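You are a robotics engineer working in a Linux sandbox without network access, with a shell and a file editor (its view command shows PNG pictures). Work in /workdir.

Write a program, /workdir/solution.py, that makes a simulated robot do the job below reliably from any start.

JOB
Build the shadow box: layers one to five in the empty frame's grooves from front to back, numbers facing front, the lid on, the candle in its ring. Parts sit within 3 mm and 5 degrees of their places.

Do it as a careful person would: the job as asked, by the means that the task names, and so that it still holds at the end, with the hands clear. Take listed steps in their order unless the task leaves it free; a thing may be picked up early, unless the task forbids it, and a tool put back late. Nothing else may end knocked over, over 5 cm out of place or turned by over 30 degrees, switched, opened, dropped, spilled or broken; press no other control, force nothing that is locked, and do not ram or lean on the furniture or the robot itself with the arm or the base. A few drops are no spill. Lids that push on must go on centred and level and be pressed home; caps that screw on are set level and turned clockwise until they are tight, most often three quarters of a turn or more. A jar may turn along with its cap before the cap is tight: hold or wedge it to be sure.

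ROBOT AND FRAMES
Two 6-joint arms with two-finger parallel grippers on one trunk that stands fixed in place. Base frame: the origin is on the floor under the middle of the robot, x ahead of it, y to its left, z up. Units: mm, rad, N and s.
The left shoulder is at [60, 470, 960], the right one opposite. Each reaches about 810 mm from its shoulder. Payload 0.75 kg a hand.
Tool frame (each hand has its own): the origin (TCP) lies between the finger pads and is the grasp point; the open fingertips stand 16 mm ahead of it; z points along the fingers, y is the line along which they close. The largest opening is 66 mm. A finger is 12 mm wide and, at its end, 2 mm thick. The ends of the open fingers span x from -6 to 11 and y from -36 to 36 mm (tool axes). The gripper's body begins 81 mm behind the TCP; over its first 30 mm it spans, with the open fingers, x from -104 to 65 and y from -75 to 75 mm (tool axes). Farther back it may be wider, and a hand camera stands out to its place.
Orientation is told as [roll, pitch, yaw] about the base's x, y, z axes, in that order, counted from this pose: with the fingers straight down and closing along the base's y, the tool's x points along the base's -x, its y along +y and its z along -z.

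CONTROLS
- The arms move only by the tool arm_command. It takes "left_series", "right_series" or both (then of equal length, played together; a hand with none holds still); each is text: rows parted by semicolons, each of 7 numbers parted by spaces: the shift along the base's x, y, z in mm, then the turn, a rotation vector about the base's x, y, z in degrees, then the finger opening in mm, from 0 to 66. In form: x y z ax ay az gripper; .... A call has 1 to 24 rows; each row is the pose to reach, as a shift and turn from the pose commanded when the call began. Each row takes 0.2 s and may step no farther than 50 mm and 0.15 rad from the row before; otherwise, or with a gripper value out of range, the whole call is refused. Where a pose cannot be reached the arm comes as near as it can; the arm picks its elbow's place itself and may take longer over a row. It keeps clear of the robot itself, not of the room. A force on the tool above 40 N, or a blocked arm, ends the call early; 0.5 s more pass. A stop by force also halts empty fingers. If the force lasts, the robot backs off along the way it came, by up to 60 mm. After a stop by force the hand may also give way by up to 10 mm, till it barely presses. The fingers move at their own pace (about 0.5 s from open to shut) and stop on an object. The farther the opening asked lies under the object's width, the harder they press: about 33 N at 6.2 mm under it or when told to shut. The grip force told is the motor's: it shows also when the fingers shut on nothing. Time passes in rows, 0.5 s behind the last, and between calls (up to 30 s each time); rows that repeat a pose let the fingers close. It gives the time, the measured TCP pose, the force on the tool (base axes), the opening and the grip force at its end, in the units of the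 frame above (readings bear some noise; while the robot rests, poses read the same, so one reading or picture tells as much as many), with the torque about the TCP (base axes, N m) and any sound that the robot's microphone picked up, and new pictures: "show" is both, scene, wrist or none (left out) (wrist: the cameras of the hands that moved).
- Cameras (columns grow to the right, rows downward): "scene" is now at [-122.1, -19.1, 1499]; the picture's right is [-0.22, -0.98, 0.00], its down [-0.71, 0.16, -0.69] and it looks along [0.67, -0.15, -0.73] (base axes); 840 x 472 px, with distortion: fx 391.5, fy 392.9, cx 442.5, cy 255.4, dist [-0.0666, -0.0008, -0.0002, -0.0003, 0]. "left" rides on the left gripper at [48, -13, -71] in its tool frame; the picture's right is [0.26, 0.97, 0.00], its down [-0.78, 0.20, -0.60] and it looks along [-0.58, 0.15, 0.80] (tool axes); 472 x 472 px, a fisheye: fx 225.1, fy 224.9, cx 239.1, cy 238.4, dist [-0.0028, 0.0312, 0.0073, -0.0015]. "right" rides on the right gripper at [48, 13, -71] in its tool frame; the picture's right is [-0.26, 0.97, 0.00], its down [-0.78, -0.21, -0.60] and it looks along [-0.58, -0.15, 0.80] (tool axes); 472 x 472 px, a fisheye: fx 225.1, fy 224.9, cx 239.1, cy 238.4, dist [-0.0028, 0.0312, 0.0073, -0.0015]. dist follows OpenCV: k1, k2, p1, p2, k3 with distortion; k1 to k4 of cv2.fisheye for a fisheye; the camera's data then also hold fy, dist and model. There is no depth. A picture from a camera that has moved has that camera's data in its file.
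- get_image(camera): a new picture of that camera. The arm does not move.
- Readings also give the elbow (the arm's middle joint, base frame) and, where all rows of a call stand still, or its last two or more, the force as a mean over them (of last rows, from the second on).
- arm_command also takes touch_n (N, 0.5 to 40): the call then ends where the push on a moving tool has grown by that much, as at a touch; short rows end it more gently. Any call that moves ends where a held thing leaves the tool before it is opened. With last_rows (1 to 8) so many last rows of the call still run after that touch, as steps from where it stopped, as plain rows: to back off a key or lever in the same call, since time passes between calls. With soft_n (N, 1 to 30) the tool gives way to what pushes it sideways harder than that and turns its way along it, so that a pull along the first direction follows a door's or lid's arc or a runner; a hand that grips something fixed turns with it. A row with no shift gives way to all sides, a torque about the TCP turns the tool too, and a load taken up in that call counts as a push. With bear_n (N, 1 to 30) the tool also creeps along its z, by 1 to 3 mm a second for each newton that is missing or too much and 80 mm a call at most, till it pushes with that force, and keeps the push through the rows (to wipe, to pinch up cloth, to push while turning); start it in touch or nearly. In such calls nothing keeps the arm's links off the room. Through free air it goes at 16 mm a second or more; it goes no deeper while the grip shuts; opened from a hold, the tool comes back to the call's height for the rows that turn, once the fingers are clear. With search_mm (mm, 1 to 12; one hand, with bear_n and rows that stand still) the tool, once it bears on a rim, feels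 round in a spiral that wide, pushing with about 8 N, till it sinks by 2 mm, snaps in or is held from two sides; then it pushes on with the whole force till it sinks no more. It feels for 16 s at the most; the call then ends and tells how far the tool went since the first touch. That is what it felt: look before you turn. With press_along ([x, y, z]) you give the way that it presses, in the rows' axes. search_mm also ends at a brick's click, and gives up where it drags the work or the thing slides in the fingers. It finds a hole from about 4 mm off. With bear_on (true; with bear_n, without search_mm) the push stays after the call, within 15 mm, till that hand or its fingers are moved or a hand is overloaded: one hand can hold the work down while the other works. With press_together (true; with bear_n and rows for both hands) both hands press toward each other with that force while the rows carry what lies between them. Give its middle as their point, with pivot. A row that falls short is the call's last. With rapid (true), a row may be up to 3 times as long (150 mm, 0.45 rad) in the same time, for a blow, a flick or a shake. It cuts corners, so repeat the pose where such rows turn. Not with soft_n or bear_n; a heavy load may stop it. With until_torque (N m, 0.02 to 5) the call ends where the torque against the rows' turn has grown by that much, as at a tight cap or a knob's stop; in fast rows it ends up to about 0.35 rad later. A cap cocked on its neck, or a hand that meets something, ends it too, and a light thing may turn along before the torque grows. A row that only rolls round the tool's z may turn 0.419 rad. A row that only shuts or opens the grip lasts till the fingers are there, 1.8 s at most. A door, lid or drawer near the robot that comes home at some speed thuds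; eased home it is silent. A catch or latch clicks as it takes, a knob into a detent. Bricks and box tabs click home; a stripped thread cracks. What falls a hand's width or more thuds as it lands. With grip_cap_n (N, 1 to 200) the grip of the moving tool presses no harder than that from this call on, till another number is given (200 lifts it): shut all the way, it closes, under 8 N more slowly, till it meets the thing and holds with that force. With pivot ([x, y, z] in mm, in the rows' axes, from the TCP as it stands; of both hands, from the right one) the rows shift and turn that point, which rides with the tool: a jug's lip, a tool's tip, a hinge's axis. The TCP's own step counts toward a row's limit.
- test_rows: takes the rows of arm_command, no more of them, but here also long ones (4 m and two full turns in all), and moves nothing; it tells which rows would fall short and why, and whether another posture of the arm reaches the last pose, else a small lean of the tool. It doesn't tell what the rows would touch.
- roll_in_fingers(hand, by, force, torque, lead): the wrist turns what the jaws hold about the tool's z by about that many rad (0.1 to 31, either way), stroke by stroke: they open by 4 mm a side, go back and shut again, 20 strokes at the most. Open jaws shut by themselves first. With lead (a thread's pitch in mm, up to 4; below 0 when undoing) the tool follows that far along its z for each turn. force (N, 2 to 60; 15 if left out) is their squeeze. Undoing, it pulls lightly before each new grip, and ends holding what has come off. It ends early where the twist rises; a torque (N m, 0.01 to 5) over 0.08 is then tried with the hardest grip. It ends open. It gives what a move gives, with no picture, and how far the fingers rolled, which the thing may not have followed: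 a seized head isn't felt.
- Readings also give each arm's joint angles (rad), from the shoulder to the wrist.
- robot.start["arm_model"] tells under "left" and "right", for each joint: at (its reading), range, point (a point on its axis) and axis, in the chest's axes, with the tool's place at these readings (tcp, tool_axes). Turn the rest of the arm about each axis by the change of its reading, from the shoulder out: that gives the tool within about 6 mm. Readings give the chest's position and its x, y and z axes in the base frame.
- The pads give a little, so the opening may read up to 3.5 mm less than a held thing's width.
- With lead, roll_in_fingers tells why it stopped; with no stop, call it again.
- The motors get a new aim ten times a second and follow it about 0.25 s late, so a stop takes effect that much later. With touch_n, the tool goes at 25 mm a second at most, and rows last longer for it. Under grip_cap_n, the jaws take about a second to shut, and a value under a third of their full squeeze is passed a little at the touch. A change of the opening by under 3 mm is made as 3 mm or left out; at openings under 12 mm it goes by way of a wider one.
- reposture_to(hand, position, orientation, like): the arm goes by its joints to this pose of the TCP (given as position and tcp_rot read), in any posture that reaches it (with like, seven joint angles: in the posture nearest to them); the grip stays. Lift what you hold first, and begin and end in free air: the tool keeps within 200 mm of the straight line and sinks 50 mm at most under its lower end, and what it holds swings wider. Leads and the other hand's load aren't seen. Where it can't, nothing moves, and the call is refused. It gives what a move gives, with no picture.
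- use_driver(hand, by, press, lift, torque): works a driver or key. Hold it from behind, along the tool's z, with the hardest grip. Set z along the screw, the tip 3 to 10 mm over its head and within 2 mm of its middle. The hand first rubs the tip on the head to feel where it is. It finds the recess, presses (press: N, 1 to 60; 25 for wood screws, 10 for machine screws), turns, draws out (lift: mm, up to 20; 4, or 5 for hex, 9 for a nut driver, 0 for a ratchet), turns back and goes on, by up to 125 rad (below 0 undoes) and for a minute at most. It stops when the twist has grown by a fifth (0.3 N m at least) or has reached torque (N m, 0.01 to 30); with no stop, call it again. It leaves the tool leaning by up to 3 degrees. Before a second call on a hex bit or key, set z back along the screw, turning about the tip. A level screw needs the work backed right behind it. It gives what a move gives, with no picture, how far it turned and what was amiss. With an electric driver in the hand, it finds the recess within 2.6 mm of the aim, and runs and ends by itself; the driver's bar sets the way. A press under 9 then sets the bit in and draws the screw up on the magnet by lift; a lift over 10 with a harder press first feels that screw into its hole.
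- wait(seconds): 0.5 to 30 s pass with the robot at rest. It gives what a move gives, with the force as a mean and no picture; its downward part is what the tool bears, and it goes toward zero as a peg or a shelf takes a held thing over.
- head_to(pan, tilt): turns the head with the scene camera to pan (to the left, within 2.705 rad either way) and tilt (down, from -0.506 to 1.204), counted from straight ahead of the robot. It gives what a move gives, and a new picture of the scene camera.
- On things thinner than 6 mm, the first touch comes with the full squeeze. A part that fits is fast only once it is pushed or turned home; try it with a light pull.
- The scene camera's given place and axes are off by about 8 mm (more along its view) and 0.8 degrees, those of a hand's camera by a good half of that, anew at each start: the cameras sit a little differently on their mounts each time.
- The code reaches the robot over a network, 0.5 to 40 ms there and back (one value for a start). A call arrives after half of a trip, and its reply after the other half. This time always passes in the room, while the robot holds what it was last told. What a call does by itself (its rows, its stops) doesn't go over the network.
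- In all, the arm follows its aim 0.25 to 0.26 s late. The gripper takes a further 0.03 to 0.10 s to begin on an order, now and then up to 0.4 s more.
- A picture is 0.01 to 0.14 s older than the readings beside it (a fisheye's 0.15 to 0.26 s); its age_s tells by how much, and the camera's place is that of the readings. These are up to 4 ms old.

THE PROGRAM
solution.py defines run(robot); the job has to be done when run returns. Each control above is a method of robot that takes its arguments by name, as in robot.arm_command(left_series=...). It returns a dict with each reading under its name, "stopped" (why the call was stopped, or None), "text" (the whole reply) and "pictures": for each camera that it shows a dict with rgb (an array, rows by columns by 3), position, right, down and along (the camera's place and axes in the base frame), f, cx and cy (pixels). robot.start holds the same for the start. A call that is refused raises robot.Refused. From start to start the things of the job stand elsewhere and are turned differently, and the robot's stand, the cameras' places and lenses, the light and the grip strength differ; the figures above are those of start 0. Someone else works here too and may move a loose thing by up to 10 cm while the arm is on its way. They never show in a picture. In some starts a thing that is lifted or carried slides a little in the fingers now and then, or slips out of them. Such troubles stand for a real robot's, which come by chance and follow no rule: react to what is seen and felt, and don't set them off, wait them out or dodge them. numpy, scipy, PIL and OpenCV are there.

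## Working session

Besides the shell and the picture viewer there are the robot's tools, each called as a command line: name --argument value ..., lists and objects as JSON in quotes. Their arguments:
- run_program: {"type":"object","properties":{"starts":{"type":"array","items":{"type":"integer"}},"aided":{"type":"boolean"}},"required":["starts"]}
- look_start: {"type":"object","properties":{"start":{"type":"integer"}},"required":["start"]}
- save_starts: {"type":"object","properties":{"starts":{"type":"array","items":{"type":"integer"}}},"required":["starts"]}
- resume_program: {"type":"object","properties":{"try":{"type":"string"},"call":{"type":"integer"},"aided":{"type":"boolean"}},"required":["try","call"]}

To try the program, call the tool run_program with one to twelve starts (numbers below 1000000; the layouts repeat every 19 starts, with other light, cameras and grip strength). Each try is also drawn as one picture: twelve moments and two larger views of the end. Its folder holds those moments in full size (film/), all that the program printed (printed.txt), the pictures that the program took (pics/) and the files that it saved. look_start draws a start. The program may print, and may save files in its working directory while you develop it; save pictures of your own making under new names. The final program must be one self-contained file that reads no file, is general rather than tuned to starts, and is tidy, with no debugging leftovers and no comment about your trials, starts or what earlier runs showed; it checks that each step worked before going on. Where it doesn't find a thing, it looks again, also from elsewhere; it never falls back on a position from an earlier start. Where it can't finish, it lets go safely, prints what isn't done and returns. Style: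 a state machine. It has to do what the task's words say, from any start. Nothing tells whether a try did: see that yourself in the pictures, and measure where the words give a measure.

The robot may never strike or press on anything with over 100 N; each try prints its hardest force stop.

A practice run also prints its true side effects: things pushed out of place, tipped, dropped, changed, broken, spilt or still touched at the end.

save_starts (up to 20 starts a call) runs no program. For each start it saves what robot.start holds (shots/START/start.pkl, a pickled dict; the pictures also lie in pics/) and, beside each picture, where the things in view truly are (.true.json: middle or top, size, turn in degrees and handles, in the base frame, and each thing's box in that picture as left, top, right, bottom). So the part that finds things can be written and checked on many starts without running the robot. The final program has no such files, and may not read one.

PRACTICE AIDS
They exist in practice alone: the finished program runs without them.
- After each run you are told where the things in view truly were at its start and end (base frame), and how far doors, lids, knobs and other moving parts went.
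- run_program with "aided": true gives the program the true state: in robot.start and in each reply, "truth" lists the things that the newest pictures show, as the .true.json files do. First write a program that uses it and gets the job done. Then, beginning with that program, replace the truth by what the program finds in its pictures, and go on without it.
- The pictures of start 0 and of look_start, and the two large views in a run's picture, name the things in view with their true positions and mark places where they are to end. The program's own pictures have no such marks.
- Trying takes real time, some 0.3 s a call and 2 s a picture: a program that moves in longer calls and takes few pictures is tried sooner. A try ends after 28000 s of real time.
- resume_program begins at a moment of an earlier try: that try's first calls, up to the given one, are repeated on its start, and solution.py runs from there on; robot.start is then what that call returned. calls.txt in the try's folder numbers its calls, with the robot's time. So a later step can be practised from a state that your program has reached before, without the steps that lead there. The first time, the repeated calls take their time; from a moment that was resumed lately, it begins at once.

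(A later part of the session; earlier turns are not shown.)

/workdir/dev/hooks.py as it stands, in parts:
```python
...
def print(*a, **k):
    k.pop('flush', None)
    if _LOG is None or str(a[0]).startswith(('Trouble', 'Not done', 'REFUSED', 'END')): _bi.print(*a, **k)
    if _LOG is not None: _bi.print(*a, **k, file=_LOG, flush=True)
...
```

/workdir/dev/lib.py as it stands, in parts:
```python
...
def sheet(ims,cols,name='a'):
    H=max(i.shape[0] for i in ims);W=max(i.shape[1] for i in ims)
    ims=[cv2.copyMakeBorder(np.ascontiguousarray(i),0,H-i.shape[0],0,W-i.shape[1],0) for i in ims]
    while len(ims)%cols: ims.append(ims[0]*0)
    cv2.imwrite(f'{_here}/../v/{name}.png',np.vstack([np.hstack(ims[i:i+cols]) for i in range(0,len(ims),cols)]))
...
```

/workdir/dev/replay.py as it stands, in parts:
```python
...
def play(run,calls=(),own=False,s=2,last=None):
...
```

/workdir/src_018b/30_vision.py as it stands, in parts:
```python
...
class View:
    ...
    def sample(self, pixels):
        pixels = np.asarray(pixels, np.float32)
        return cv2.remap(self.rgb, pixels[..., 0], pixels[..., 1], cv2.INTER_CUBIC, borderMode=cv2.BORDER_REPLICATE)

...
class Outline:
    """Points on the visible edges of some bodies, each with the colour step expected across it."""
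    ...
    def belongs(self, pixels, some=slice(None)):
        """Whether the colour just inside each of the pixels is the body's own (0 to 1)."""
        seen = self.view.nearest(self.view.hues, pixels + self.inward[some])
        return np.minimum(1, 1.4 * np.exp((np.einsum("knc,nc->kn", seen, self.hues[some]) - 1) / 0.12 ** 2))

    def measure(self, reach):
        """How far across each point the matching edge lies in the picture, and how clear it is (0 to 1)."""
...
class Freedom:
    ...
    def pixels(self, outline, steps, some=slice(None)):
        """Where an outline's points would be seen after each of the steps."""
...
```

```bash
cd /workdir/dev; OMP_NUM_THREADS=1 python sumup.py 019; grep -n "choose 5" -A60 ../runs/019_start35/log.txt | head -120; cat show.py
```

```text
22 342 calls moved:  minq 48 Fz 11.6 | slide candle[323][1.8, -0.0, 5.8, -0.2, -2.2]
24 331 calls moved:  minq 0 Fz 9.3 | slide candle[319][1.1, 0.2, -0.8, 0.4, 3.6]
25 325 calls moved:  minq 68 Fz 7.4 | 
26 318 calls moved:  minq 76 Fz 5.3 | slide lid[259][-0.8, 0.3, 5.1, 0.1, 0.2]
28 337 calls moved:  minq 49 Fz 11.6 | retry lid to 40.6 [-1.3 -2.4 40.6] Fz -4.9 align
35 286 calls moved:  minq 76 Fz 6.7 | layer 5: the holder is not where it was ; layer 5: the holder is not where it was ; layer 5: the holder is not where it was ; layer 5: the holder is not where it was ; layer 5: the holder is not where it was ; layer 5: the holder is not where it was ; layer 5: the holder is not where it was ; layer 5: the holder is not where it was ; layer 5: the holder is not where it was
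37 388 calls moved:  minq 0 Fz 9.9 | retry candle to 40.9 [ 2.6  1.3 40.9] Fz -4.1 align
38 337 calls moved:  minq 68 Fz 9.9 | slide 2[83][4.2, -0.0, 4.6, 0.0, 6.6] ; the candle: the right arm stopped: it fell short
51 331 calls moved:  minq 73 Fz 7.0 | slide 1[31][1.2, -0.2, -0.7, -0.1, -3.9] ; slide lid[274][-0.1, 0.3, 7.0, 0.1, -0.4]
53 340 calls moved:  minq 0 Fz 8.6 | 
153:[205 69s] choose 5
154-   plan left tilt -15 release 13
155-[205 70s] reach 5
156-   reg mat 0.73 frame 0.82 holder 0.43 cam [-0.3 -0.1 -0.2  1.6  0.1 -0.1]
157-   [207] tool-grip [-6.4  4.  72.3] [-0.5 -1.9  0.1]
158-[207 71s] grasp 5
159-      settle x2 left [-0.2  0.1  0.2] Fz 1.6
160-   reg mat 0.75 frame 0.82 holder 0.16 cam [-0.  -0.  -0.  -0.8 -0.4  0.1]
161-   reg mat 0.76 frame 0.82 holder 0.17 cam [-0.  -0.  -0.  -0.9 -0.5  0.1]
162-   reg mat 0.76 frame 0.82 holder 0.16 cam [-0.  -0.   0.  -0.9 -0.5  0.1]
163-Trouble with layer 5: the holder is not where it was
164-[210 73s] back_off 5
165-   grip left 66.0 -> 65.8
166-[213 73s] begin 5
167-[213 73s] survey 5
168-   reg mat 0.96 sample 0.89 frame 0.91 lid 0.88 candle 0.97 holder 0.87 cam [-0.7  0.3 -0.2 -3.6 -7.9 12.3]
169:[214 74s] choose 5
170-   plan left tilt -15 release 13
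171-[214 75s] reach 5
172-   reg mat 0.82 frame 0.82 holder 0.42 cam [ 0.1  0.  -0.   0.7  0.3 -0.5]
173-   [216] tool-grip [-3.9  5.9 71.1] [-0.7 -1.3  0.2]
174-[216 76s] grasp 5
175-      settle x2 left [-0.7  0.2  0.3] Fz 1.3
176-   reg mat 0.76 frame 0.83 holder 0.18 cam [-0.1 -0.1  0.  -0.8 -0.6  0.5]
177-   reg mat 0.76 frame 0.83 holder 0.17 cam [-0.1 -0.1  0.1 -0.9 -0.7  0.5]
178-   reg mat 0.76 frame 0.83 holder 0.17 cam [-0.1 -0.1  0.1 -0.9 -0.7  0.5]
179-Trouble with layer 5: the holder is not where it was
180-[219 78s] back_off 5
181-   grip left 66.0 -> 65.8
182-[222 78s] begin 5
183-[222 78s] survey 5
184-   reg mat 0.96 sample 0.89 frame 0.88 lid 0.87 candle 0.97 holder 0.86 cam [-0.7  0.3 -0.2 -3.  -7.5 12.2]
185:[223 79s] choose 5
186-   plan left tilt -15 release 13
187-[223 80s] reach 5
188-   reg mat 0.94 frame 0.79 holder 0.43 cam [-0.  -0.1  0.   0.7 -0.1 -0.6]
189-   [225] tool-grip [-3.2  5.5 72.6] [-0.6 -1.6  0.1]
190-[225 81s] grasp 5
191-      settle x2 left [ 0.6 -0.2  0.4] Fz 2.1
192-   reg mat 0.80 frame 0.83 holder 0.16 cam [-0.   0.1 -0.  -1.  -0.4  1. ]
193-   reg mat 0.79 frame 0.83 holder 0.17 cam [-0.   0.1 -0.  -1.1 -0.3  1. ]
194-   reg mat 0.80 frame 0.83 holder 0.15 cam [-0.   0.1 -0.  -1.2 -0.2  1.1]
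195-Trouble with layer 5: the holder is not where it was
196-[228 83s] back_off 5
197-   grip left 66.0 -> 65.8
198-[231 83s] begin 5
199-[231 83s] survey 5
200-   reg mat 0.95 sample 0.90 frame 0.92 lid 0.87 candle 0.97 holder 0.86 cam [-0.7  0.3 -0.2 -2.7 -7.1 11.9]
201:[232 84s] choose 5
202-   plan left tilt -15 release 13
203-[232 85s] reach 5
204-   reg mat 0.97 frame 0.81 holder 0.43 cam [-0.1  0.  -0.1  0.9  0.7  1. ]
205-   [234] tool-grip [-4.2  4.4 72.2] [-0.8 -1.7  0. ]
206-[234 86s] grasp 5
207-      settle x2 left [-1.  -0.6 -0.1] Fz 2.7
208-   reg mat 0.83 frame 0.82 holder 0.26 cam [ 0.   0.   0.  -1.4 -1.  -0. ]
209-   reg mat 0.83 frame 0.82 holder 0.27 cam [ 0.   0.1  0.  -1.6 -1.1 -0. ]
210-   reg mat 0.83 frame 0.82 holder 0.26 cam [ 0.   0.   0.  -1.6 -0.9  0.1]
211-Trouble with layer 5: the holder is not where it was
212-[237 88s] back_off 5
213-   grip left 66.0 -> 65.9
214-[240 88s] begin 5
215-[240 88s] survey 5
216-   reg mat 0.96 sample 0.88 frame 0.92 lid 0.86 candle 0.97 holder 0.85 cam [-0.7  0.3 -0.2 -2.5 -7.  11.8]
217:[241 89s] choose 5
218-   plan left tilt -15 release 13
219-[241 90s] reach 5
220-   reg mat 0.91 frame 0.80 holder 0.43 cam [ 0.   0.   0.1 -0.  -0.5 -0.4]
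221-   [243] tool-grip [-3.   3.5 72. ] [-0.7 -1.4  0.6]
222-[243 91s] grasp 5
223-      settle x2 left [ 1.2  0.3 -0.1] Fz 2.5
224-   reg mat 0.89 frame 0.83 holder 0.14 cam [ 0.   0.1 -0.1 -1.  -0.5  0.1]
225-   reg mat 0.89 frame 0.83 holder 0.14 cam [ 0.   0.1 -0.1 -1.  -0.5  0.1]
226-   reg mat 0.89 frame 0.83 holder 0.14 cam [ 0.   0.1 -0.2 -1.  -0.5  0.1]
227-Trouble with layer 5: the holder is not where it was
228-[246 93s] back_off 5
229-   grip left 66.0 -> 65.9
230-[249 93s] begin 5
231-[249 93s] survey 5
232-   reg mat 0.95 sample 0.89 frame 0.90 lid 0.86 candle 0.97 holder 0.88 cam [-0.7  0.3 -0.2 -2.6 -6.9 11.6]
233:[250 94s] choose 5
234-   plan left tilt -15 release 13
235-[250 95s] reach 5
236-   reg mat 0.94 frame 0.81 holder 0.44 cam [ 0.1  0.1 -0.1  0.6 -0.1  0. ]
237-   [252] tool-grip [-4.   4.5 71.6] [-0.8 -1.3 -0.2]
238-[252 96s] grasp 5
239-      settle x2 left [ 0.9 -0.3 -0.7] Fz 2.6
240-   reg mat 0.85 frame 0.84 holder 0.14 cam [-0.   0.  -0.1 -1.  -0.6  0.1]
241-   reg mat 0.85 frame 0.84 holder 0.14 cam [-0.   0.  -0.1 -1.1 -0.7  0. ]
242-   reg mat 0.85 frame 0.84 holder 0.14 cam [-0.   0.  -0.1 -1.1 -0.7  0.1]
243-Trouble with layer 5: the holder is not where it was
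244-[255 98s] back_off 5
245-   grip left 66.0 -> 65.9
246-[258 98s] begin 5
247-[258 98s] survey 5
248-   reg mat 0.96 sample 0.90 frame 0.92 lid 0.86 candle 0.97 holder 0.85 cam [-0.7  0.2 -0.3 -1.9 -6.4 11.3]
249:[259 99s] choose 5
250-   plan left tilt -15 release 13
251-[259 100s] reach 5
252-   reg mat 0.96 frame 0.81 holder 0.43 cam [ 0.   0.  -0.1  0.3  0.2 -0.4]
253-   [261] tool-grip [-5.3  5.6 72.7] [-0.9 -1.8  0.3]
254-[261 101s] grasp 5
255-      settle x2 left [0.9 0.3 0.3] Fz 1.8
256-   reg mat 0.85 frame 0.81 holder 0.17 cam [-0.1  0.  -0.1 -0.9 -0.6  0.6]
257-   reg mat 0.86 frame 0.81 holder 0.16 cam [-0.1  0.  -0.1 -0.9 -0.7  0.6]
258-   reg mat 0.86 frame 0.81 holder 0.16 cam [-0.1  0.  -0.1 -0.9 -0.7  0.6]
259-Trouble with layer 5: the holder is not where it was
260-[264 103s] back_off 5
261-   grip left 66.0 -> 65.9
262-[267 103s] begin 5
263-[267 103s] survey 5
264-   reg mat 0.96 sample 0.89 frame 0.91 lid 0.87 candle 0.97 holder 0.86 cam [-0.7  0.2 -0.3 -1.7 -6.1 11.2]
265:[268 104s] choose 5
266-   plan left tilt -15 release 13
267-[268 104s] reach 5
268-   reg mat 0.98 frame 0.81 holder 0.43 cam [-0.   0.  -0.1  0.5  0.3 -0.2]
269-   [270] tool-grip [-4.6  4.4 72.4] [-0.8 -1.6  0.4]
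270-[270 105s] grasp 5
271-      settle x2 left [-0.7  0.6 -1.7] Fz 0.8
272-   reg mat 0.88 frame 0.83 holder 0.14 cam [-0.   0.   0.1 -1.1 -0.9  1.1]
"""show.py RUN:call ... : replays and draws the last fit after each call, compactly"""
import sys,io,contextlib
from replay import *
ims=[]
for a in sys.argv[1:]:
    run,call=a.split(':'); buf=io.StringIO()
    import subprocess
    with contextlib.redirect_stdout(buf): job,out,fits=play(run,[int(call)],s=1.5)
    print(a,'\n'.join(l[:170] for l in buf.getvalue().splitlines()[-2:]))
    ims+=out.get(int(call),[])
sheet(ims,min(len(ims),3 if len(ims)!=4 else 2))
```

```bash
cd /workdir/dev && cat replay.py; OMP_NUM_THREADS=1 python show.py 019_start35:207 019_start35:210
```

```text
"""python replay.py RUN [own] calls... : replays a run offline and draws the last fit after each listed call"""
import sys
from lib import *
import lib
class End(BaseException): pass
class Fake:
    class Refused(Exception): pass
    def __init__(s,run,last=None): s._all=rec(run); s.start=s._all[0][2]; s._log=[s._all[0]]; s.last=last; s.k=0
    def __getattr__(s,name):
        def call(**kw):
            s.k+=1
            if s.k>=len(s._all) or (s.last and s.k>s.last): raise End()
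            n,k,r=s._all[s.k]
            if n!=name: print('DIVERGED',s.k,n,name); raise End()
            s._log.append(s._all[s.k])
            if isinstance(r,str): raise s.Refused(r)
            return r
        return call
def load(run,own):
    g={}
    if own: exec(open(f'{lib._here}/../runs/{run}/solution.py').read().split('# ---- dev only: records')[0],g)
    else:
        g=lib.__dict__
        if '_hook' not in g: exec(open(lib._here+'/hooks.py').read(),g)
    return g
def draw(g,fit,s=2,gamma=.8):
    ims={}
    for v,bs in fit.sights: ims[v]=overlay(v,fit.scene,bs,s,gamma,ims.get(v))
    return list(ims.values())
def play(run,calls=(),own=False,s=2,last=None):
    g=load(run,own); r=Fake(run,last or (max(calls) if calls else None)); out={}; fits={}
    def after(f,res,*a,**k):
        if r.k in calls: out[r.k]=draw(g,f,s); fits[r.k]=f
    keep=g['Fit'].refine,g['Fit'].redo
    g['_hook'](g['Fit'],'refine',after); g['_hook'](g['Fit'],'redo',after); job=g['Job'](r)
    sf=f'{lib._here}/../runs/{run}/snaps.pkl'
    if calls and os.path.exists(sf):
        sn=[x for x in pickle.load(open(sf,'rb')) if x['call']<min(calls)]; sn=[x for x in sn if x['call']==sn[-1]['call']][0]
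        r.k=sn['call']; r._log=r._all[:r.k+1]; g['_once'](job,g['_restore'](job,sn))
    try: job.run()
    except End: pass
    except g['Trouble'] as e: print('TROUBLE',e)
    g['Fit'].refine,g['Fit'].redo=keep
    if not os.path.exists(sf): pickle.dump(g['_snaps'],open(sf,'wb'))
    return job,out,fits
if __name__=='__main__':
    own='own' in sys.argv; calls=[int(a) for a in sys.argv[2:] if a.isdigit()]
    job,out,_=play(sys.argv[1],calls,own)
    ims=[i for k in calls for i in out.get(k,[])]
    if ims: sheet(ims,min(2,len(ims)))
019_start35:207    [207] tool-grip [-6.4  4.  72.3] [-0.5 -1.9  0.1]
[207 2s] grasp 5
019_start35:210 Trouble with layer 5: the holder is not where it was
[210 4s] back_off 5
```

View /workdir/v/a.png

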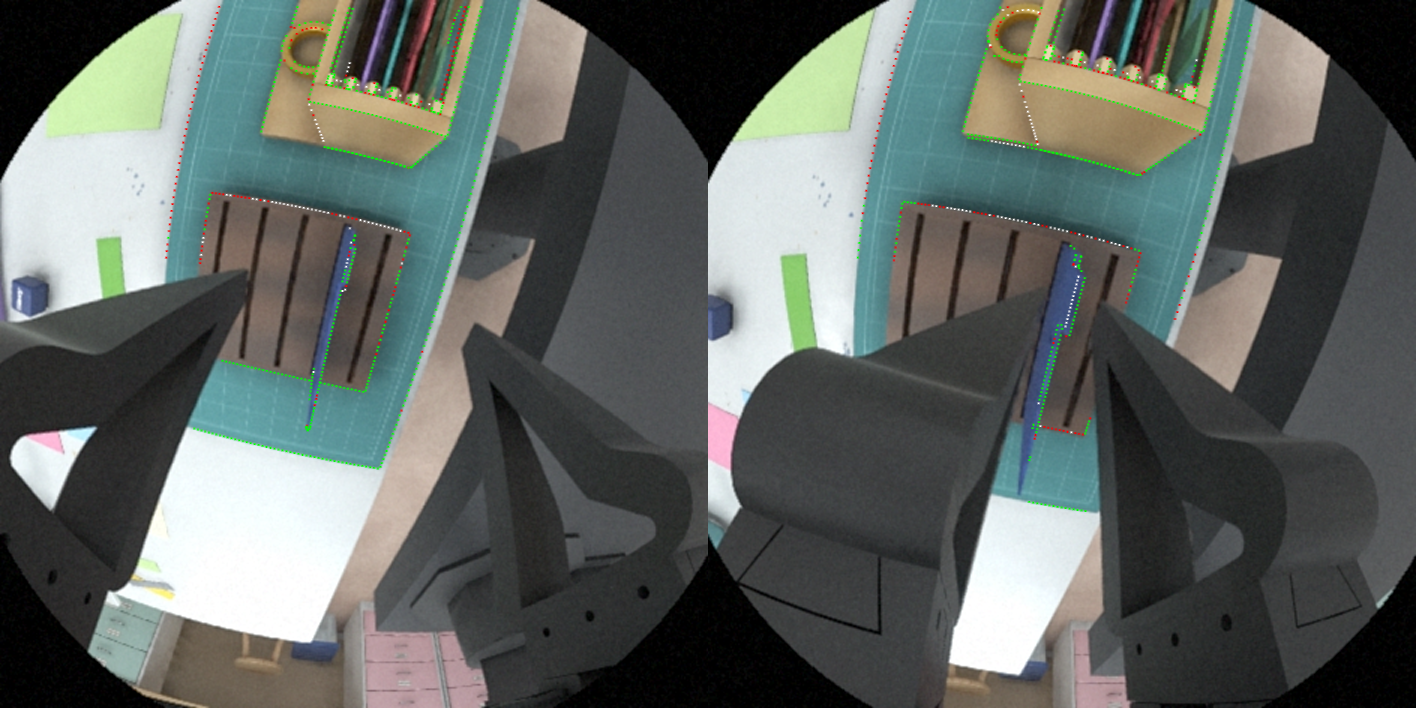

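```bash
cd /workdir/dev && cat lib.py | head -70; cat > t40.py <<'E'
from replay import *
job,out,fits=play('019_start35',[210],s=5)
f=fits[210]; v=f.sights[0][0]
im=out[210][0]
raw=cv2.resize(np.clip(v.rgb,0,255).astype(np.uint8),None,fx=5,fy=5,interpolation=cv2.INTER_CUBIC)
sheet([im[600:1600,500:1500],raw[600:1600,500:1500]],2)
o=Outline(v,f.scene,[job.bench.things['holder']])
off,w=o.measure(1.5)
for i in range(0,len(o.points),5):
    line=o.pixels[i]+np.arange(-4,5,2)[:,None]*o.normals[i]
    print(o.pixels[i].round(),o.normals[i].round(1),'step',o.step[i].round(2),'off %.1f w %.2f sure %.2f bel %.2f'%(off[i],w[i],o.sureness[i],o.belongs(o.pixels[None])[0,i]),v.sample(line[None])[0].round().astype(int).tolist())
E
OMP_NUM_THREADS=1 python t40.py | tail -32
```

```text
import glob,pickle,os,json
_here=os.path.dirname(os.path.abspath(__file__))
for _f in sorted(glob.glob(_here+'/../src/*.py')): exec(compile(open(_f).read(),_f,'exec'))
from scipy.optimize import least_squares
R0=np.diag([-1.,1,-1])
def readpose(r,h): return pose(r[h+'_position'],Rotation.from_euler('xyz',r[h+'_tcp_rot']).as_matrix()@R0)
def pics(run,cam):
    out=[];last={}
    for tag,r in pickle.load(open(_here+'/../runs/'+run+'/log.pkl','rb')):
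        last={**last,**r}
        if cam in (r.get('pictures') or {}): out.append((tag,r['pictures'][cam],last))
    return out
def start(s): return pickle.load(open(f'{_here}/../shots/{s}/start.pkl','rb'))
def truth(s):
    th={}
    for c in ['scene','left','right']:
        for t in json.load(open(f'{_here}/../shots/{s}/pics/000_{c}.true.json'))['things']: th[t['name']]=t
    return th
def overlay(view,scene,bodies,s=3,gamma=.8,im=None,reach=1.5):
    if im is None: im=cv2.resize((255*(np.clip(view.rgb,0,255)/255)**gamma).astype(np.uint8)[...,::-1],None,fx=s,fy=s,interpolation=cv2.INTER_CUBIC)
    o=Outline(view,scene,bodies)
    if len(o.points)==0: return im
    off,w=o.measure(reach)
    for a,ww,e in zip(o.pixels,w,off):
        cv2.circle(im,tuple(np.round(((a+.5)*s-.5)*16).astype(int)),int(5*s),(255,255,255) if ww<.1 else (0,255,0) if abs(e)<.5 else (0,0,255),-1,cv2.LINE_AA,4)
    return im
def ortho(view,M,o,ux,uy,w,h,s,gamma=1):
    a,b=np.meshgrid((np.arange(int(w*s))+.5)/s,(np.arange(int(h*s))+.5)/s)
    P=np.array(o,float)+a[...,None]*np.array(ux,float)+b[...,None]*np.array(uy,float)
    return (255*(np.clip(view.sample(view.project(apply(M,P))),0,255)/255)**gamma).astype(np.uint8)[...,::-1].copy()
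def rule(im,s,x0,y0,st=10):
    h,w=im.shape[:2]
    for x in np.arange(np.ceil(x0/st)*st,x0+w/s,st):
        u=int((x-x0)*s); cv2.line(im,(u,0),(u,8),(0,255,255)); cv2.line(im,(u,h-8),(u,h),(0,255,255)); cv2.putText(im,'%d'%x,(u+2,20),0,.4,(0,255,255))
    for y in np.arange(np.floor(y0/st)*st,y0-h/s,-st):
        v=int((y0-y)*s); cv2.line(im,(0,v),(8,v),(0,255,255));cv2.line(im,(w-8,v),(w,v),(0,255,255)); cv2.putText(im,'%d'%y,(10,v+4),0,.4,(0,255,255))
    return im
def sheet(ims,cols,name='a'):
    H=max(i.shape[0] for i in ims);W=max(i.shape[1] for i in ims)
    ims=[cv2.copyMakeBorder(np.ascontiguousarray(i),0,H-i.shape[0],0,W-i.shape[1],0) for i in ims]
    while len(ims)%cols: ims.append(ims[0]*0)
    cv2.imwrite(f'{_here}/../v/{name}.png',np.vstack([np.hstack(ims[i:i+cols]) for i in range(0,len(ims),cols)]))
def bundle(views,mk,par,free,groups=None,iters=(3,2,1.5,1.5),spread=(.05,.05,.05,8,8,8),pw=.1):
    """mk(par,i)->(scene,bodies). Each sample is tied to its edge by a linear model in the parameters (matched by nearest edge)."""
    par=dict(par); groups=groups or list(range(len(views))); G=max(groups)+1; nf=len(free); spread=np.array(spread)
    tot=np.zeros((G,6))
    def E(bs): return np.concatenate([apply(b.pose,b.shape.edges[:,:2]) for b in bs])
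    for R in iters:
        A=np.zeros((nf+6*G,nf+6*G)); rows=[]
        for i,v in enumerate(views):
            sc,bs=mk(par,i); o=Outline(v,sc,bs)
            if len(o.points)<5: continue
            off,w=o.measure(v,R); E0=E(bs); V0=E0.reshape(-1,3); J=np.zeros((len(off),nf+6*G))
            from scipy.spatial import cKDTree
            for k,n in enumerate(free):
                q=dict(par); q[n]+=.01; E1=E(mk(q,i)[1]); E1=np.concatenate([E1,E1[:,::-1]])
                d,j=cKDTree(E1.reshape(-1,6)).query(E0.reshape(-1,6)); E1=np.where((d<.1)[:,None,None],E1[j],E0)
                P=E1[o.edge,0]+(E1[o.edge,1]-E1[o.edge,0])*o.share[:,None]
                J[:,k]=((v.project(P)-o.pixels)*o.normals).sum(1)/.01
            keep=v.pose.copy()
            for k in range(6):
                x=np.zeros(6); x[k]=1e-3*spread[k]; v.pose=keep@pose(x[3:],x[:3]); J[:,nf+6*groups[i]+k]=((v.project(o.points)-o.pixels)*o.normals).sum(1)/1e-3
            v.pose=keep; rows.append((J,off,w))
        J,off,w=[np.concatenate(a) for a in zip(*rows)]; x=np.zeros(nf+6*G); pr=np.r_[[pw]*nf,np.ones(6*G)]; x0=np.r_[np.zeros(nf),(tot/spread).ravel()]
        for s in R*np.array([1,.6,.4,.3,.25,.25]):
            m=off-J@x; t=w/(1+(m/s)**2)**1.5/.36
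            x=np.linalg.solve(J.T@(J*t[:,None])+np.diag(pr),J.T@(t*off)-pr*x0)
        for k,n in enumerate(free): par[n]+=float(np.clip(x[k],-2,2))
        tw=x[nf:].reshape(G,6)*spread; tot+=tw
        for i,v in enumerate(views): v.pose=v.pose@pose(tw[groups[i],3:],tw[groups[i],:3])
[163. 140.] [-0.2  1. ] step [ 0.7 -0.5 -0.6] off -0.2 w 0.20 sure 0.25 bel 1.00 [[30, 53, 55], [34, 50, 48], [82, 74, 69], [89, 74, 68], [86, 71, 65]]
[175. 142.] [-0.2  1. ] step [ 0.7 -0.5 -0.6] off 1.0 w 0.06 sure 0.25 bel 1.00 [[30, 54, 56], [29, 46, 45], [72, 69, 63], [82, 71, 64], [80, 70, 64]]
[188. 144.] [-0.2  1. ] step [ 0.7 -0.5 -0.6] off -1.8 w 0.00 sure 0.25 bel 1.00 [[26, 48, 50], [32, 46, 46], [73, 65, 59], [85, 69, 65], [82, 67, 61]]
[201. 147.] [-0.2  1. ] step [ 0.7 -0.5 -0.6] off 0.7 w 0.04 sure 0.25 bel 1.00 [[27, 48, 51], [24, 38, 37], [64, 60, 55], [76, 63, 57], [76, 63, 58]]
[215. 149.] [-0.2  1. ] step [ 0.7 -0.5 -0.6] off 1.3 w 0.00 sure 0.25 bel 1.00 [[26, 48, 48], [27, 40, 42], [61, 59, 56], [74, 64, 58], [69, 58, 52]]
[228. 152.] [-0.2  1. ] step [ 0.7 -0.5 -0.6] off -1.8 w 0.00 sure 0.25 bel 1.00 [[22, 43, 44], [28, 42, 43], [56, 55, 50], [68, 57, 53], [70, 58, 54]]
[242. 156.] [-0.2  1. ] step [ 0.7 -0.5 -0.6] off 0.8 w 0.00 sure 0.25 bel 1.00 [[24, 43, 44], [26, 38, 35], [58, 54, 49], [69, 61, 53], [69, 58, 52]]
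[255. 159.] [-0.3  1. ] step [ 0.7 -0.5 -0.6] off -0.6 w 0.09 sure 0.25 bel 1.00 [[29, 48, 50], [29, 46, 46], [61, 61, 58], [69, 61, 57], [66, 60, 55]]
[268. 163.] [-0.3  1. ] step [ 0.7 -0.5 -0.6] off -1.7 w 0.31 sure 0.25 bel 1.00 [[29, 52, 52], [31, 47, 49], [64, 62, 60], [79, 69, 65], [81, 71, 65]]
[281. 166.] [-0.3  1. ] step [ 0.7 -0.5 -0.6] off -1.3 w 0.68 sure 0.25 bel 1.00 [[42, 76, 79], [37, 65, 67], [68, 72, 69], [80, 74, 68], [80, 72, 67]]
[284. 178.] [-1.  -0.3] step [ 0.2 -0.7 -0.7] off -0.7 w 0.58 sure 1.00 bel 1.00 [[48, 87, 91], [59, 81, 82], [77, 76, 71], [84, 76, 69], [78, 70, 66]]
[280. 191.] [-1.  -0.3] step [ 0.2 -0.7 -0.7] off -0.2 w 0.38 sure 1.00 bel 1.00 [[46, 81, 85], [62, 80, 78], [88, 81, 77], [90, 77, 71], [89, 77, 71]]
[256. 271.] [-1.  -0.3] step [0.7 0.5 0.5] off -1.8 w 0.00 sure 1.00 bel 1.00 [[28, 33, 31], [43, 49, 49], [60, 60, 55], [64, 56, 53], [67, 59, 54]]
[251. 285.] [-1.  -0.3] step [ 0.2 -0.6 -0.7] off -0.7 w 1.00 sure 1.00 bel 1.00 [[55, 101, 105], [65, 99, 102], [77, 76, 72], [84, 69, 61], [89, 73, 65]]
[130. 135.] [ 0.1 -1. ] step [-0.2  0.7  0.7] off 1.2 w 0.78 sure 1.00 bel 1.00 [[84, 78, 70], [86, 83, 77], [78, 85, 82], [66, 102, 104], [59, 105, 109]]
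[275. 165.] [ 0.3 -1. ] step [-0.2  0.7  0.7] off -1.8 w 0.00 sure 1.00 bel 1.00 [[83, 72, 67], [81, 72, 67], [66, 65, 63], [32, 50, 50], [29, 55, 56]]
[262. 161.] [ 0.3 -1. ] step [-0.2  0.7  0.7] off -1.8 w 0.00 sure 1.00 bel 1.00 [[73, 64, 58], [72, 64, 60], [58, 59, 55], [31, 47, 47], [26, 47, 50]]
[249. 157.] [ 0.2 -1. ] step [-0.2  0.7  0.7] off -1.8 w 0.00 sure 1.00 bel 1.00 [[67, 57, 56], [69, 59, 54], [57, 55, 52], [29, 43, 43], [27, 47, 48]]
[235. 154.] [ 0.2 -1. ] step [-0.2  0.7  0.7] off -1.6 w 0.18 sure 1.00 bel 1.00 [[67, 56, 50], [65, 55, 48], [60, 58, 53], [29, 43, 43], [22, 46, 45]]
[221. 151.] [ 0.2 -1. ] step [-0.2  0.7  0.7] off -1.8 w 0.00 sure 1.00 bel 1.00 [[74, 61, 55], [76, 64, 59], [59, 55, 49], [24, 36, 36], [29, 47, 48]]
[208. 148.] [ 0.2 -1. ] step [-0.2  0.7  0.7] off -1.5 w 0.22 sure 1.00 bel 1.00 [[74, 64, 59], [68, 57, 53], [65, 61, 53], [31, 43, 41], [25, 46, 47]]
[194. 145.] [ 0.2 -1. ] step [-0.2  0.7  0.7] off -1.8 w 0.00 sure 1.00 bel 1.00 [[74, 63, 54], [80, 68, 60], [75, 70, 62], [34, 49, 50], [30, 50, 52]]
[181. 143.] [ 0.2 -1. ] step [-0.2  0.7  0.7] off -1.8 w 0.00 sure 1.00 bel 1.00 [[79, 66, 61], [86, 73, 66], [74, 69, 62], [32, 49, 46], [30, 53, 58]]
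[168. 141.] [ 0.2 -1. ] step [-0.2  0.7  0.7] off -1.6 w 0.00 sure 1.00 bel 1.00 [[86, 73, 68], [86, 74, 68], [77, 70, 66], [34, 48, 48], [26, 49, 51]]
[156. 139.] [ 0.2 -1. ] step [-0.2  0.7  0.7] off -1.4 w 0.07 sure 1.00 bel 1.00 [[85, 73, 67], [89, 77, 70], [82, 77, 71], [35, 51, 52], [32, 55, 58]]
[144. 137.] [ 0.1 -1. ] step [-0.2  0.7  0.7] off -1.7 w 0.24 sure 1.00 bel 1.00 [[87, 76, 69], [87, 77, 69], [83, 77, 72], [49, 68, 69], [43, 73, 75]]
[132. 135.] [ 0.1 -1. ] step [-0.2  0.7  0.7] off 1.4 w 1.00 sure 1.00 bel 1.00 [[88, 75, 69], [94, 80, 73], [91, 88, 86], [64, 95, 99], [60, 105, 109]]
[228. 286.] [-0.2  1. ] step [-0.2  0.6  0.7] off 0.6 w 1.00 sure 1.00 bel 1.00 [[80, 68, 61], [80, 70, 64], [69, 79, 76], [63, 103, 106], [59, 106, 111]]
[241. 288.] [-0.2  1. ] step [-0.2  0.6  0.7] off 0.8 w 1.00 sure 1.00 bel 1.00 [[78, 65, 60], [86, 74, 67], [74, 79, 75], [62, 102, 104], [57, 106, 110]]
[123. 169.] [1.  0.1] step [ 0.2 -0.7 -0.7] off 1.4 w 0.40 sure 1.00 bel 1.00 [[58, 102, 109], [57, 100, 102], [85, 96, 95], [109, 95, 87], [108, 91, 82]]
[125. 154.] [1.  0.1] step [ 0.2 -0.7 -0.7] off 0.2 w 1.00 sure 1.00 bel 1.00 [[60, 108, 112], [62, 102, 107], [76, 93, 91], [88, 80, 76], [91, 79, 72]]
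[128. 139.] [1.  0.2] step [ 0.2 -0.7 -0.7] off 0.1 w 1.00 sure 1.00 bel 1.00 [[64, 112, 116], [63, 109, 111], [74, 94, 94], [84, 77, 69], [88, 76, 70]]
```

View /workdir/v/a.png

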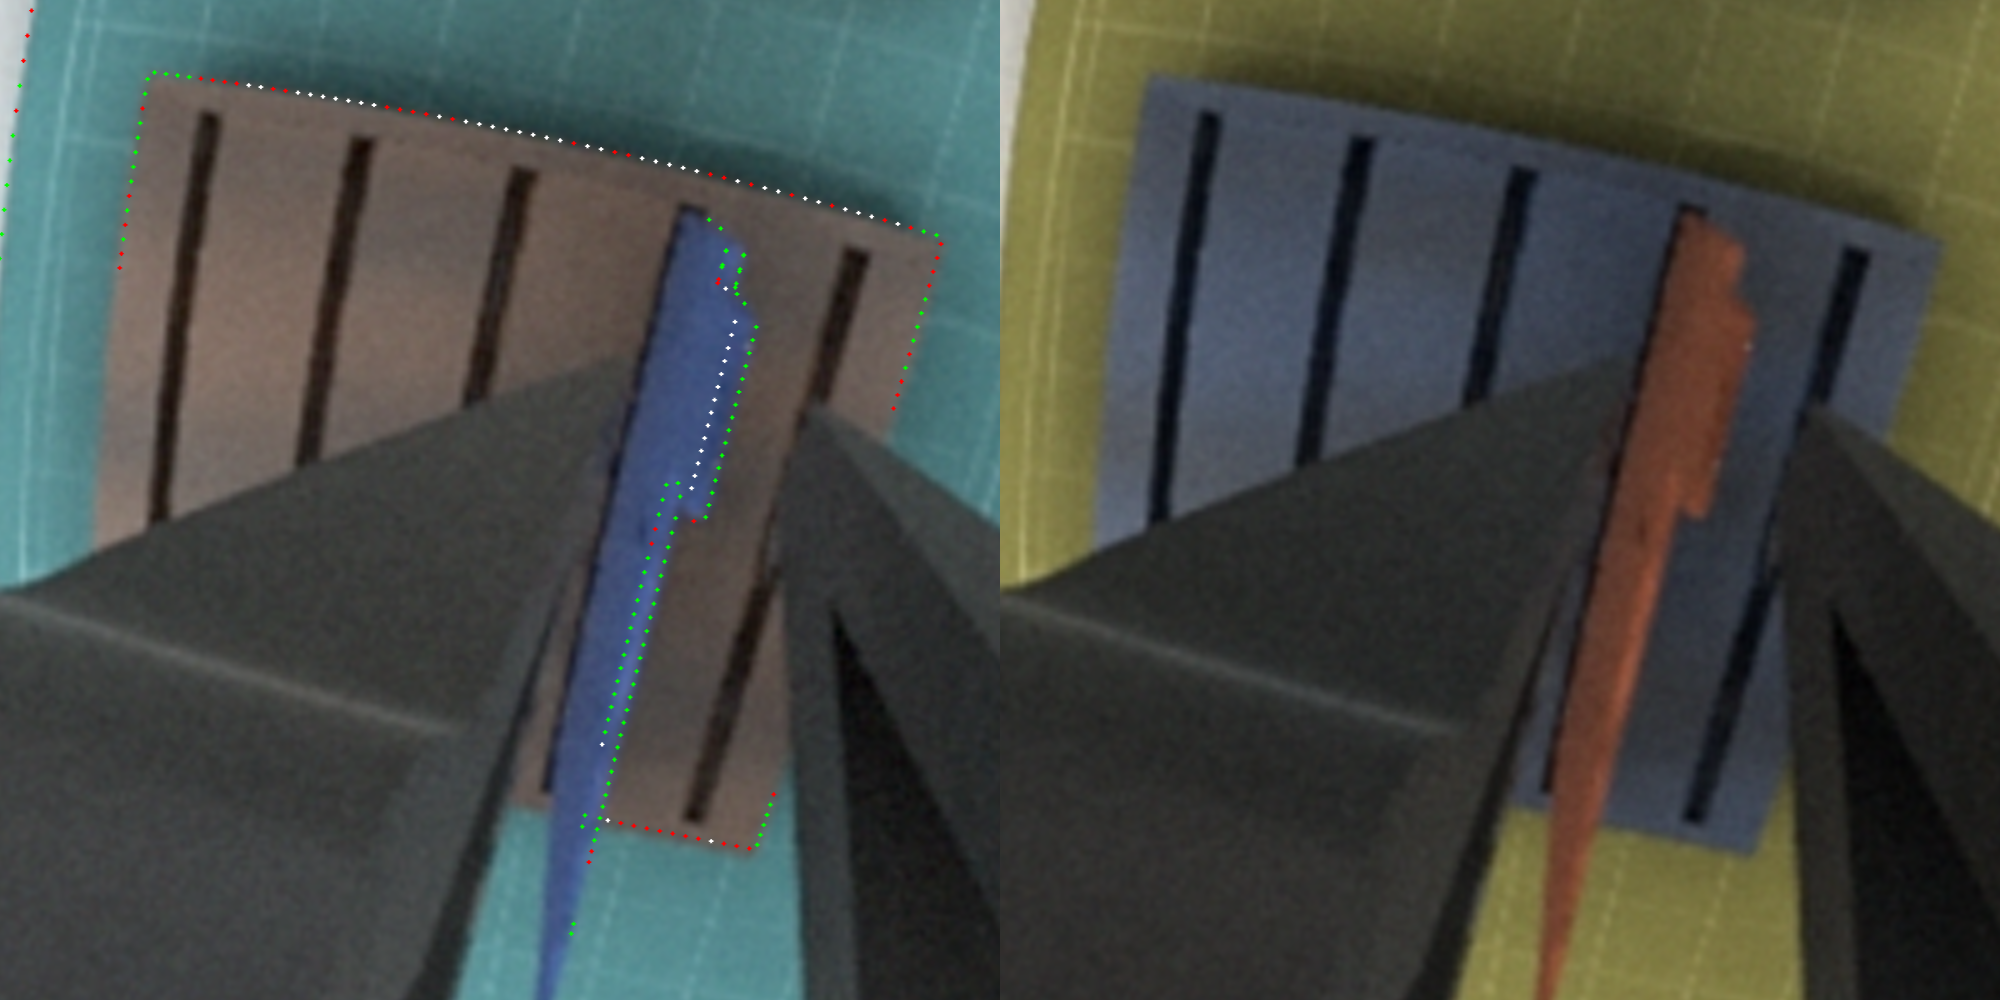

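```bash
cd /workdir/runs && for s in 38; do echo == $s; grep -n "choose candle" -A45 019_start$s/log.txt | cut -c1-190 | head -60; done; for s in 24 53; do echo == $s; grep "watch q" 019_start$s/log.txt | tail -9 | cut -c1-190; done
```

```text
== 38
231:[290 95s] choose candle
232-   plan right tilt 10 release 3
233-[290 101s] reach candle
234-   reg mat 0.99 sample 0.67 candle 0.96 cam [ 0.5  0.1 -0.3 -0.5  1.5  3. ]
235-   [292] tool-grip [-7.  -5.4 69.4] [ 1.7 -0.  -0.3]
236-[292 102s] grasp candle
237-      settle x2 right [-0.7 -0.2  0.4] Fz 2.1
238-   reg mat 1.00 sample 0.64 candle 0.94 cam [ 0.  -0.  -0.   0.6  0.3 -0.4]
239-   [295] tool-grip [-0.   0.1 30.9] [-0.1  0.1  0.1]
240-      settle x1 right [ 0.1 -0.4  0.5] Fz 0.7
241-   reg mat 0.38 sample 0.64 candle 0.84 cam [ 0.1  0.2  0.2 -0.1  0.2  0.9]
242-   [297] tool-grip [ 0.4 -0.5 -0.1] [-0.1  0.2 -0.2]
243-   grip right 0.0 -> 28.6
244-[298 103s] lift candle
245-[299 103s] carry candle
246-Trouble with the candle: the right arm stopped: it fell short
247-[302 103s] back_off candle
248-[304 103s] begin candle
249-[304 103s] survey candle
250-   reg mat 0.75 sample 0.90 frame 0.93 holder 0.61 cam [-0.5  0.5 -0.9 -7.2 -2.9 -4.3]
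251-[305 104s] carry candle
252-[308 105s] post_watcher candle
253-   reg mat 0.80 frame 0.80 holder 1.00 cam [-0.   0.  -0.3  2.2 -0.3  0.8]
254-   [313] watch q [92, 98, 68, 82] n [283, 275, 19, 134] feet [ 2.2 -7.4 50.4] rot [ 1.  -3.4 -0.4] hold [ 0.4 -0.1 -0.6] [ 0.1 -1.1 -0.1]
255-[313 109s] align candle
256-      settle x1 right [ 1.2 -0.3  3.1] Fz 1.7
257-   [316] watch q [91, 97, 100, 89] n [208, 232, 34, 150] feet [ 0.4  1.7 36.8] rot [-0.1 -0.2 -0.4] hold [ 0.4 -0.1 -0.5] [ 0.1 -1.1  0. ]
258-      settle x1 right [0.4 0.1 0.1] Fz 1.2
259-   [319] watch q [94, 86, 100, 90] n [186, 228, 32, 136] feet [-0.4  1.1 14.6] rot [0.2 0.3 0.1] hold [ 0.5 -0.  -0.5] [ 0.1 -1.1  0.2]
260-      settle x1 right [-0.   0.1 -0.2] Fz 1.1
261-   [322] watch q [93, 86, 97, 91] n [192, 243, 35, 136] feet [ 0.2 -0.3 14.3] rot [ 0.2 -0.4  0.1] hold [ 0.5 -0.1 -0.5] [ 0.1 -1.1  0.2]
262-[322 114s] insert candle
263-   [326] watch q [91, 90, 100, 83] n [178, 189, 17, 113] feet [ 0.2 -0.   0.6] rot [-0.2 -0.  -0.2] hold [ 0.7 -0.1 -0.7] [-0.1 -2.   0.2]
264-   inserted to 0.6 [ 0.2 -0.   0.6] Fz 9.9 release
265-[326 116s] release candle
266-   grip right 40.0 -> 40.3
267-[328 116s] check candle
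268-   reg mat 0.74 frame 0.88 holder 1.00 cam [-0.1 -0.3  0.   0.9 -0.5  0.2]
269-   reg mat 0.98 frame 0.91 holder 0.99 cam [ 0.1 -0.  -0.2  0.2  1.1 -0.5]
270-   sits True ev 102 q 0.94 n 108 [-0.  -0.1 -0.2]
271-   grip right 66.0 -> 65.9
272-[336 118s] survey 
273-END 337 calls
== 24
   [259] watch q [81, 94, 69, 64] n [204, 350, 172, 236] feet [ 0.5  0.7 38. ] rot [-0.1 -0.  -0. ] hold [-1.   0.2  0.2] [0.1 1.4 0.1]
   [265] watch q [85, 97, 90, 47] n [98, 300, 135, 158] feet [-1.  -1.1 12.1] rot [ 1.2 -0.  -0.1] hold [-1.2  0.3  0.2] [0.1 0.5 0. ]
   [268] watch q [83, 98, 91, 44] n [100, 303, 129, 159] feet [ 0.9  0.4 12.5] rot [0.  0.1 0.1] hold [-1.3  0.4  0.1] [ 0.   0.4 -0.1]
   [273] watch q [85, 98, 90, 44] n [100, 302, 131, 156] feet [-0.  -0.3 11.8] rot [ 0.1 -0.  -0.1] hold [-1.2  0.4  0.2] [ 0.   0.4 -0. ]
   [277] watch q [82, 97, 74, 70] n [89, 239, 135, 228] feet [-0.3  1.  -0.3] rot [-1.  -0.2 -0.2] hold [-1.2  0.2  0.6] [0.  2.3 0. ]
   [305] watch q [93, 97, 92, 85] n [174, 129, 25, 134] feet [ 3.4 27.2 60. ] rot [ 2.4  1.5 -0.4] hold [ 1.4  0.1 -0.5] [ 0.4 -0.4  0.9]
   [309] watch q [89, 95, 100, 88] n [163, 232, 25, 128] feet [-1.5  0.9 33.2] rot [ 0.1  0.3 -0.6] hold [ 1.2  0.1 -0.3] [0.6 0.1 1.6]
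   [315] watch q [91, 93, 85, 92] n [146, 254, 20, 114] feet [ 0.2  0.8 14.6] rot [ 0.4 -0.1 -0.4] hold [ 1.   0.1 -0.1] [0.6 0.3 2. ]
   [319] watch q [89, 88, 0, 88] n [128, 188, 0, 101] feet [0.4 1.9 2.1] rot [ 0.2  3.5 -0.1] hold [ 1.1  0.2 -0.8] [0.4 3.6 2.1]
== 53
   [246] watch q [95, 90, 95] n [317, 277, 40] feet [-0.4 -0.3 58.1] rot [ 0.   0.1 -0. ] hold [ 0.5 -0.1 -1.7] [ 0.1 -0.   0.1]
   [279] watch q [81, 94, 75, 77] n [271, 285, 184, 204] feet [-1.5 -4.1 61.4] rot [-0.8 -1.8 -0.5] hold [ 2.3 -0.2 -1.1] [ 0.2 -1.6  0.1]
   [283] watch q [78, 86, 83, 68] n [217, 245, 146, 198] feet [ 1.1  1.4 35.5] rot [-1.3 -0.2 -0.2] hold [ 1.1 -0.1 -0.4] [ 0.2 -0.1  0.2]
   [287] watch q [83, 94, 84, 80] n [121, 341, 100, 166] feet [-0.1 -0.3 12.7] rot [ 0.2 -0.2  0.1] hold [ 1.1 -0.1 -0.4] [ 0.3 -0.1  0.2]
   [291] watch q [78, 93, 91, 89] n [85, 291, 121, 229] feet [ 0.1 -0.3  0.2] rot [0.  0.1 0.1] hold [ 1.  -0.3 -0.4] [0.3 0.5 0.3]
   [317] watch q [91, 97, 92, 83] n [177, 186, 25, 142] feet [-4.3 24.7 65.7] rot [-1.2 -1.1  1. ] hold [-1.3 -0.   0.4] [-0.1 -0.1 -1.1]
   [321] watch q [92, 95, 100, 88] n [152, 254, 25, 141] feet [ 0.8  0.3 32.8] rot [ 0.1 -0.1  1. ] hold [-1.5 -0.1  0.5] [-0.3  0.  -1.8]
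   [325] watch q [91, 92, 100, 95] n [134, 273, 21, 126] feet [-0.1  0.5 13.8] rot [-0.4 -0.5  0.6] hold [-1.1  0.   0.4] [-0.4 -0.4 -2.5]
   [329] watch q [88, 93, 0, 95] n [122, 178, 0, 99] feet [0.6 1.6 1.1] rot [-0.2  0.6  0.4] hold [-1.   0.1  0.2] [-0.5 -0.2 -2.7]
```

```bash
cd /workdir/runs && echo == 28;  grep "post_watcher lid" -A28 019_start28/log.txt | cut -c1-190; echo == 37; grep "choose lid" -A200 019_start37/log.txt | grep -v "reg mat\|settle\|tool-grip" | cut -c1-170
```

```text
== 28
[260 84s] post_watcher lid
   reg mat 0.96 frame 0.72 candle 1.00 holder 1.00 cam [-0.6 -0.2 -0.8  2.4 -2.  -2.3]
   [265] watch q [80, 0, 93, 89] n [172, 0, 150, 193] feet [ 5.2  2.1 76.9] rot [ 1.4 -1.8  0.6] hold [-0.6  0.  -0.8] [-0.1 -0.2 -0.2]
[265 88s] align lid
      settle x2 left [ 0.2 -0.4  0.7] Fz 1.8
   [269] watch q [76, 0, 61, 88] n [138, 0, 141, 183] feet [-0.3 -0.7 36.4] rot [ 0.1 -0.2 -0.3] hold [-0.5  0.  -0.9] [-0.  -0.2 -0.2]
      settle x2 left [ 0.2 -0.3  0.8] Fz 1.5
   [273] watch q [68, 0, 60, 90] n [97, 0, 109, 185] feet [-0.6  1.9 12.2] rot [0.3 0.4 0.8] hold [-0.5  0.1 -0.9] [-0.1 -0.3 -0.2]
      settle x2 left [-0.8 -0.3 -0.2] Fz 1.5
   [277] watch q [79, 0, 64, 86] n [84, 0, 101, 194] feet [ 0.1  0.2 11.5] rot [ 0.5 -0.   0.1] hold [-0.5  0.1 -0.9] [-0.1 -0.3 -0.2]
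[277 91s] insert lid
   [280] watch q [79, 0, 66, 89] n [80, 0, 98, 171] feet [0.5 0.5 5.5] rot [0.7 0.3 0.1] hold [-0.6  0.1 -0.9] [-0.2  0.3 -0.2]
   inserted to 40.6 [-1.3 -2.4 40.6] Fz -4.9 align
[281 92s] align lid
      settle x2 left [0.4 1.  0.2] Fz 1.7
   [285] watch q [77, 0, 64, 93] n [136, 0, 137, 188] feet [-0.  -1.6 37. ] rot [-0.3 -0.2 -0.4] hold [-0.8  0.2 -1.1] [-0.1  0.6 -0.2]
      settle x2 left [ 0.1  0.1 -0.3] Fz 0.8
   [289] watch q [78, 0, 70, 87] n [87, 0, 100, 192] feet [-0.7  0.1 11.9] rot [-0.2  0.1  0.4] hold [-0.7  0.1 -1. ] [-0.2  0.4 -0.3]
[289 95s] insert lid
   [293] watch q [81, 0, 77, 90] n [75, 0, 126, 191] feet [ 0.6 -1.2  1. ] rot [-0.5 -0.4 -0.6] hold [-0.6  0.2 -1. ] [-0.2  0.4 -0.2]
   inserted to 1.0 [ 0.6 -1.2  1. ] Fz 10.5 release
[293 96s] release lid
   grip left 29.0 -> 29.0
[295 96s] check lid
   reg mat 1.00 frame 0.65 candle 0.96 cam [ 0.2 -0.3 -0.1  1.3  1.7 -0.2]
   reg mat 0.85 frame 0.96 cam [ 0.1  0.5 -0.4 -0.7  0.3  0.3]
   sits True ev 300 q 0.89 n 337 [0.  0.  0.2]
   grip left 66.0 -> 65.9
[301 99s] survey candle
== 37
[305 85s] choose lid
   plan right tilt -10 release 0
[305 85s] reach lid
[307 86s] grasp lid
   grip right 0.0 -> 18.8
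[312 88s] lift lid
[313 88s] carry lid
[315 88s] post_watcher lid
   [319] watch q [84, 95, 94, 86] n [219, 119, 136, 192] feet [ 0.3 -1.7 61.1] rot [ 0.2  2.3 -0.9] hold [-0.2  0.1 -1.6] [ 0.  -0.2 -0. ]
[319 91s] align lid
   [323] watch q [80, 92, 88, 88] n [159, 126, 117, 192] feet [-0.9  0.2 35.2] rot [ 0.2 -0.2  0.1] hold [-0.2  0.2 -1.5] [ 0.1 -0.4 -0. ]
   [327] watch q [80, 90, 90, 86] n [86, 135, 87, 189] feet [-0.6  0.1 10.6] rot [ 0.1 -0.3 -0.1] hold [-0.1  0.2 -1.5] [ 0.2 -0.4 -0.1]
[327 94s] insert lid
   [331] watch q [79, 90, 94, 86] n [84, 139, 105, 191] feet [-0.1  0.3 -0.2] rot [ 0.1 -0.   0. ] hold [-0.1  0.2 -1.5] [ 0.  -0.7 -0.1]
   inserted to -0.2 [-0.1  0.3 -0.2] Fz 5.4 release
[331 95s] release lid
   grip right 29.0 -> 28.7
[333 95s] check lid
   sits True ev 221 q 0.88 n 250 [-0.  -0.2  0.7]
   grip right 66.0 -> 65.8
[339 97s] survey candle
   find candle True [ 382.1 -213.6  793. ] 140
[340 98s] choose candle
   plan right tilt 15 release 3
[340 101s] reach candle
[343 101s] grasp candle
   reg frame 0.75 candle 0.93 cam [-0.3  0.   0.1 -0.8 -0.9  0.3]
   reg frame 0.70 candle 0.87 cam [ 0.1 -0.  -0.2 -0.3  0.5  0.1]
   grip right 0.0 -> 28.3
[349 104s] lift candle
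[350 104s] carry candle
[351 104s] post_watcher candle
   [356] watch q [80, 93, 91, 83] n [112, 181, 50, 130] feet [-2.4 28.  58.2] rot [-0.5  2.1 -0.8] hold [-0.  -0.  -0.5] [-0.2  0.6  0.4]
[356 111s] align candle
   [360] watch q [81, 97, 0, 87] n [113, 271, 0, 124] feet [ 0.5 -0.4 35.2] rot [-0.2 -0.5 -0.2] hold [ 0.3  0.  -0.9] [-0.1  0.3  0.6]
   [363] watch q [81, 93, 0, 93] n [113, 296, 0, 122] feet [-0.8  0.2 14.7] rot [ 0.2 -0.3 -0. ] hold [ 0.6 -0.  -0.9] [-0.2  0.1  0.6]
[363 115s] insert candle
   [366] watch q [78, 97, 0, 92] n [111, 272, 0, 106] feet [-0.2  0.7  8.5] rot [ 0.2 -0.3  0.5] hold [ 0.7  0.  -1.1] [-0.3  0.6  0.2]
   inserted to 40.9 [ 2.6  1.3 40.9] Fz -4.1 align
[367 116s] align candle
   [371] watch q [81, 97, 0, 86] n [113, 274, 0, 128] feet [-1.2 -0.7 34.2] rot [-0.3  0.6 -0.5] hold [ 0.2 -0.  -0.8] [-0.2  0.6  0.5]
   [374] watch q [81, 94, 0, 95] n [113, 291, 0, 122] feet [ 0.2  0.4 13.4] rot [ 0.3 -0.2  0.1] hold [ 0.4 -0.  -0.9] [-0.2  0.3  0.6]
[374 120s] insert candle
   [378] watch q [80, 90, 0, 93] n [113, 256, 0, 99] feet [-0.4  1.1  0.8] rot [ 0.1  0.7 -0. ] hold [ 0.5 -0.  -1. ] [-0.2  1.1  0.6]
   inserted to 0.8 [-0.4  1.1  0.8] Fz 2.0 release
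[378 122s] release candle
   grip right 40.0 -> 40.3
[380 122s] check candle
   sits True ev 47 q 0.81 n 58 [ 0.1  0.  -0.1]
   grip right 66.0 -> 66.0
[387 124s] survey 
END 388 calls
```

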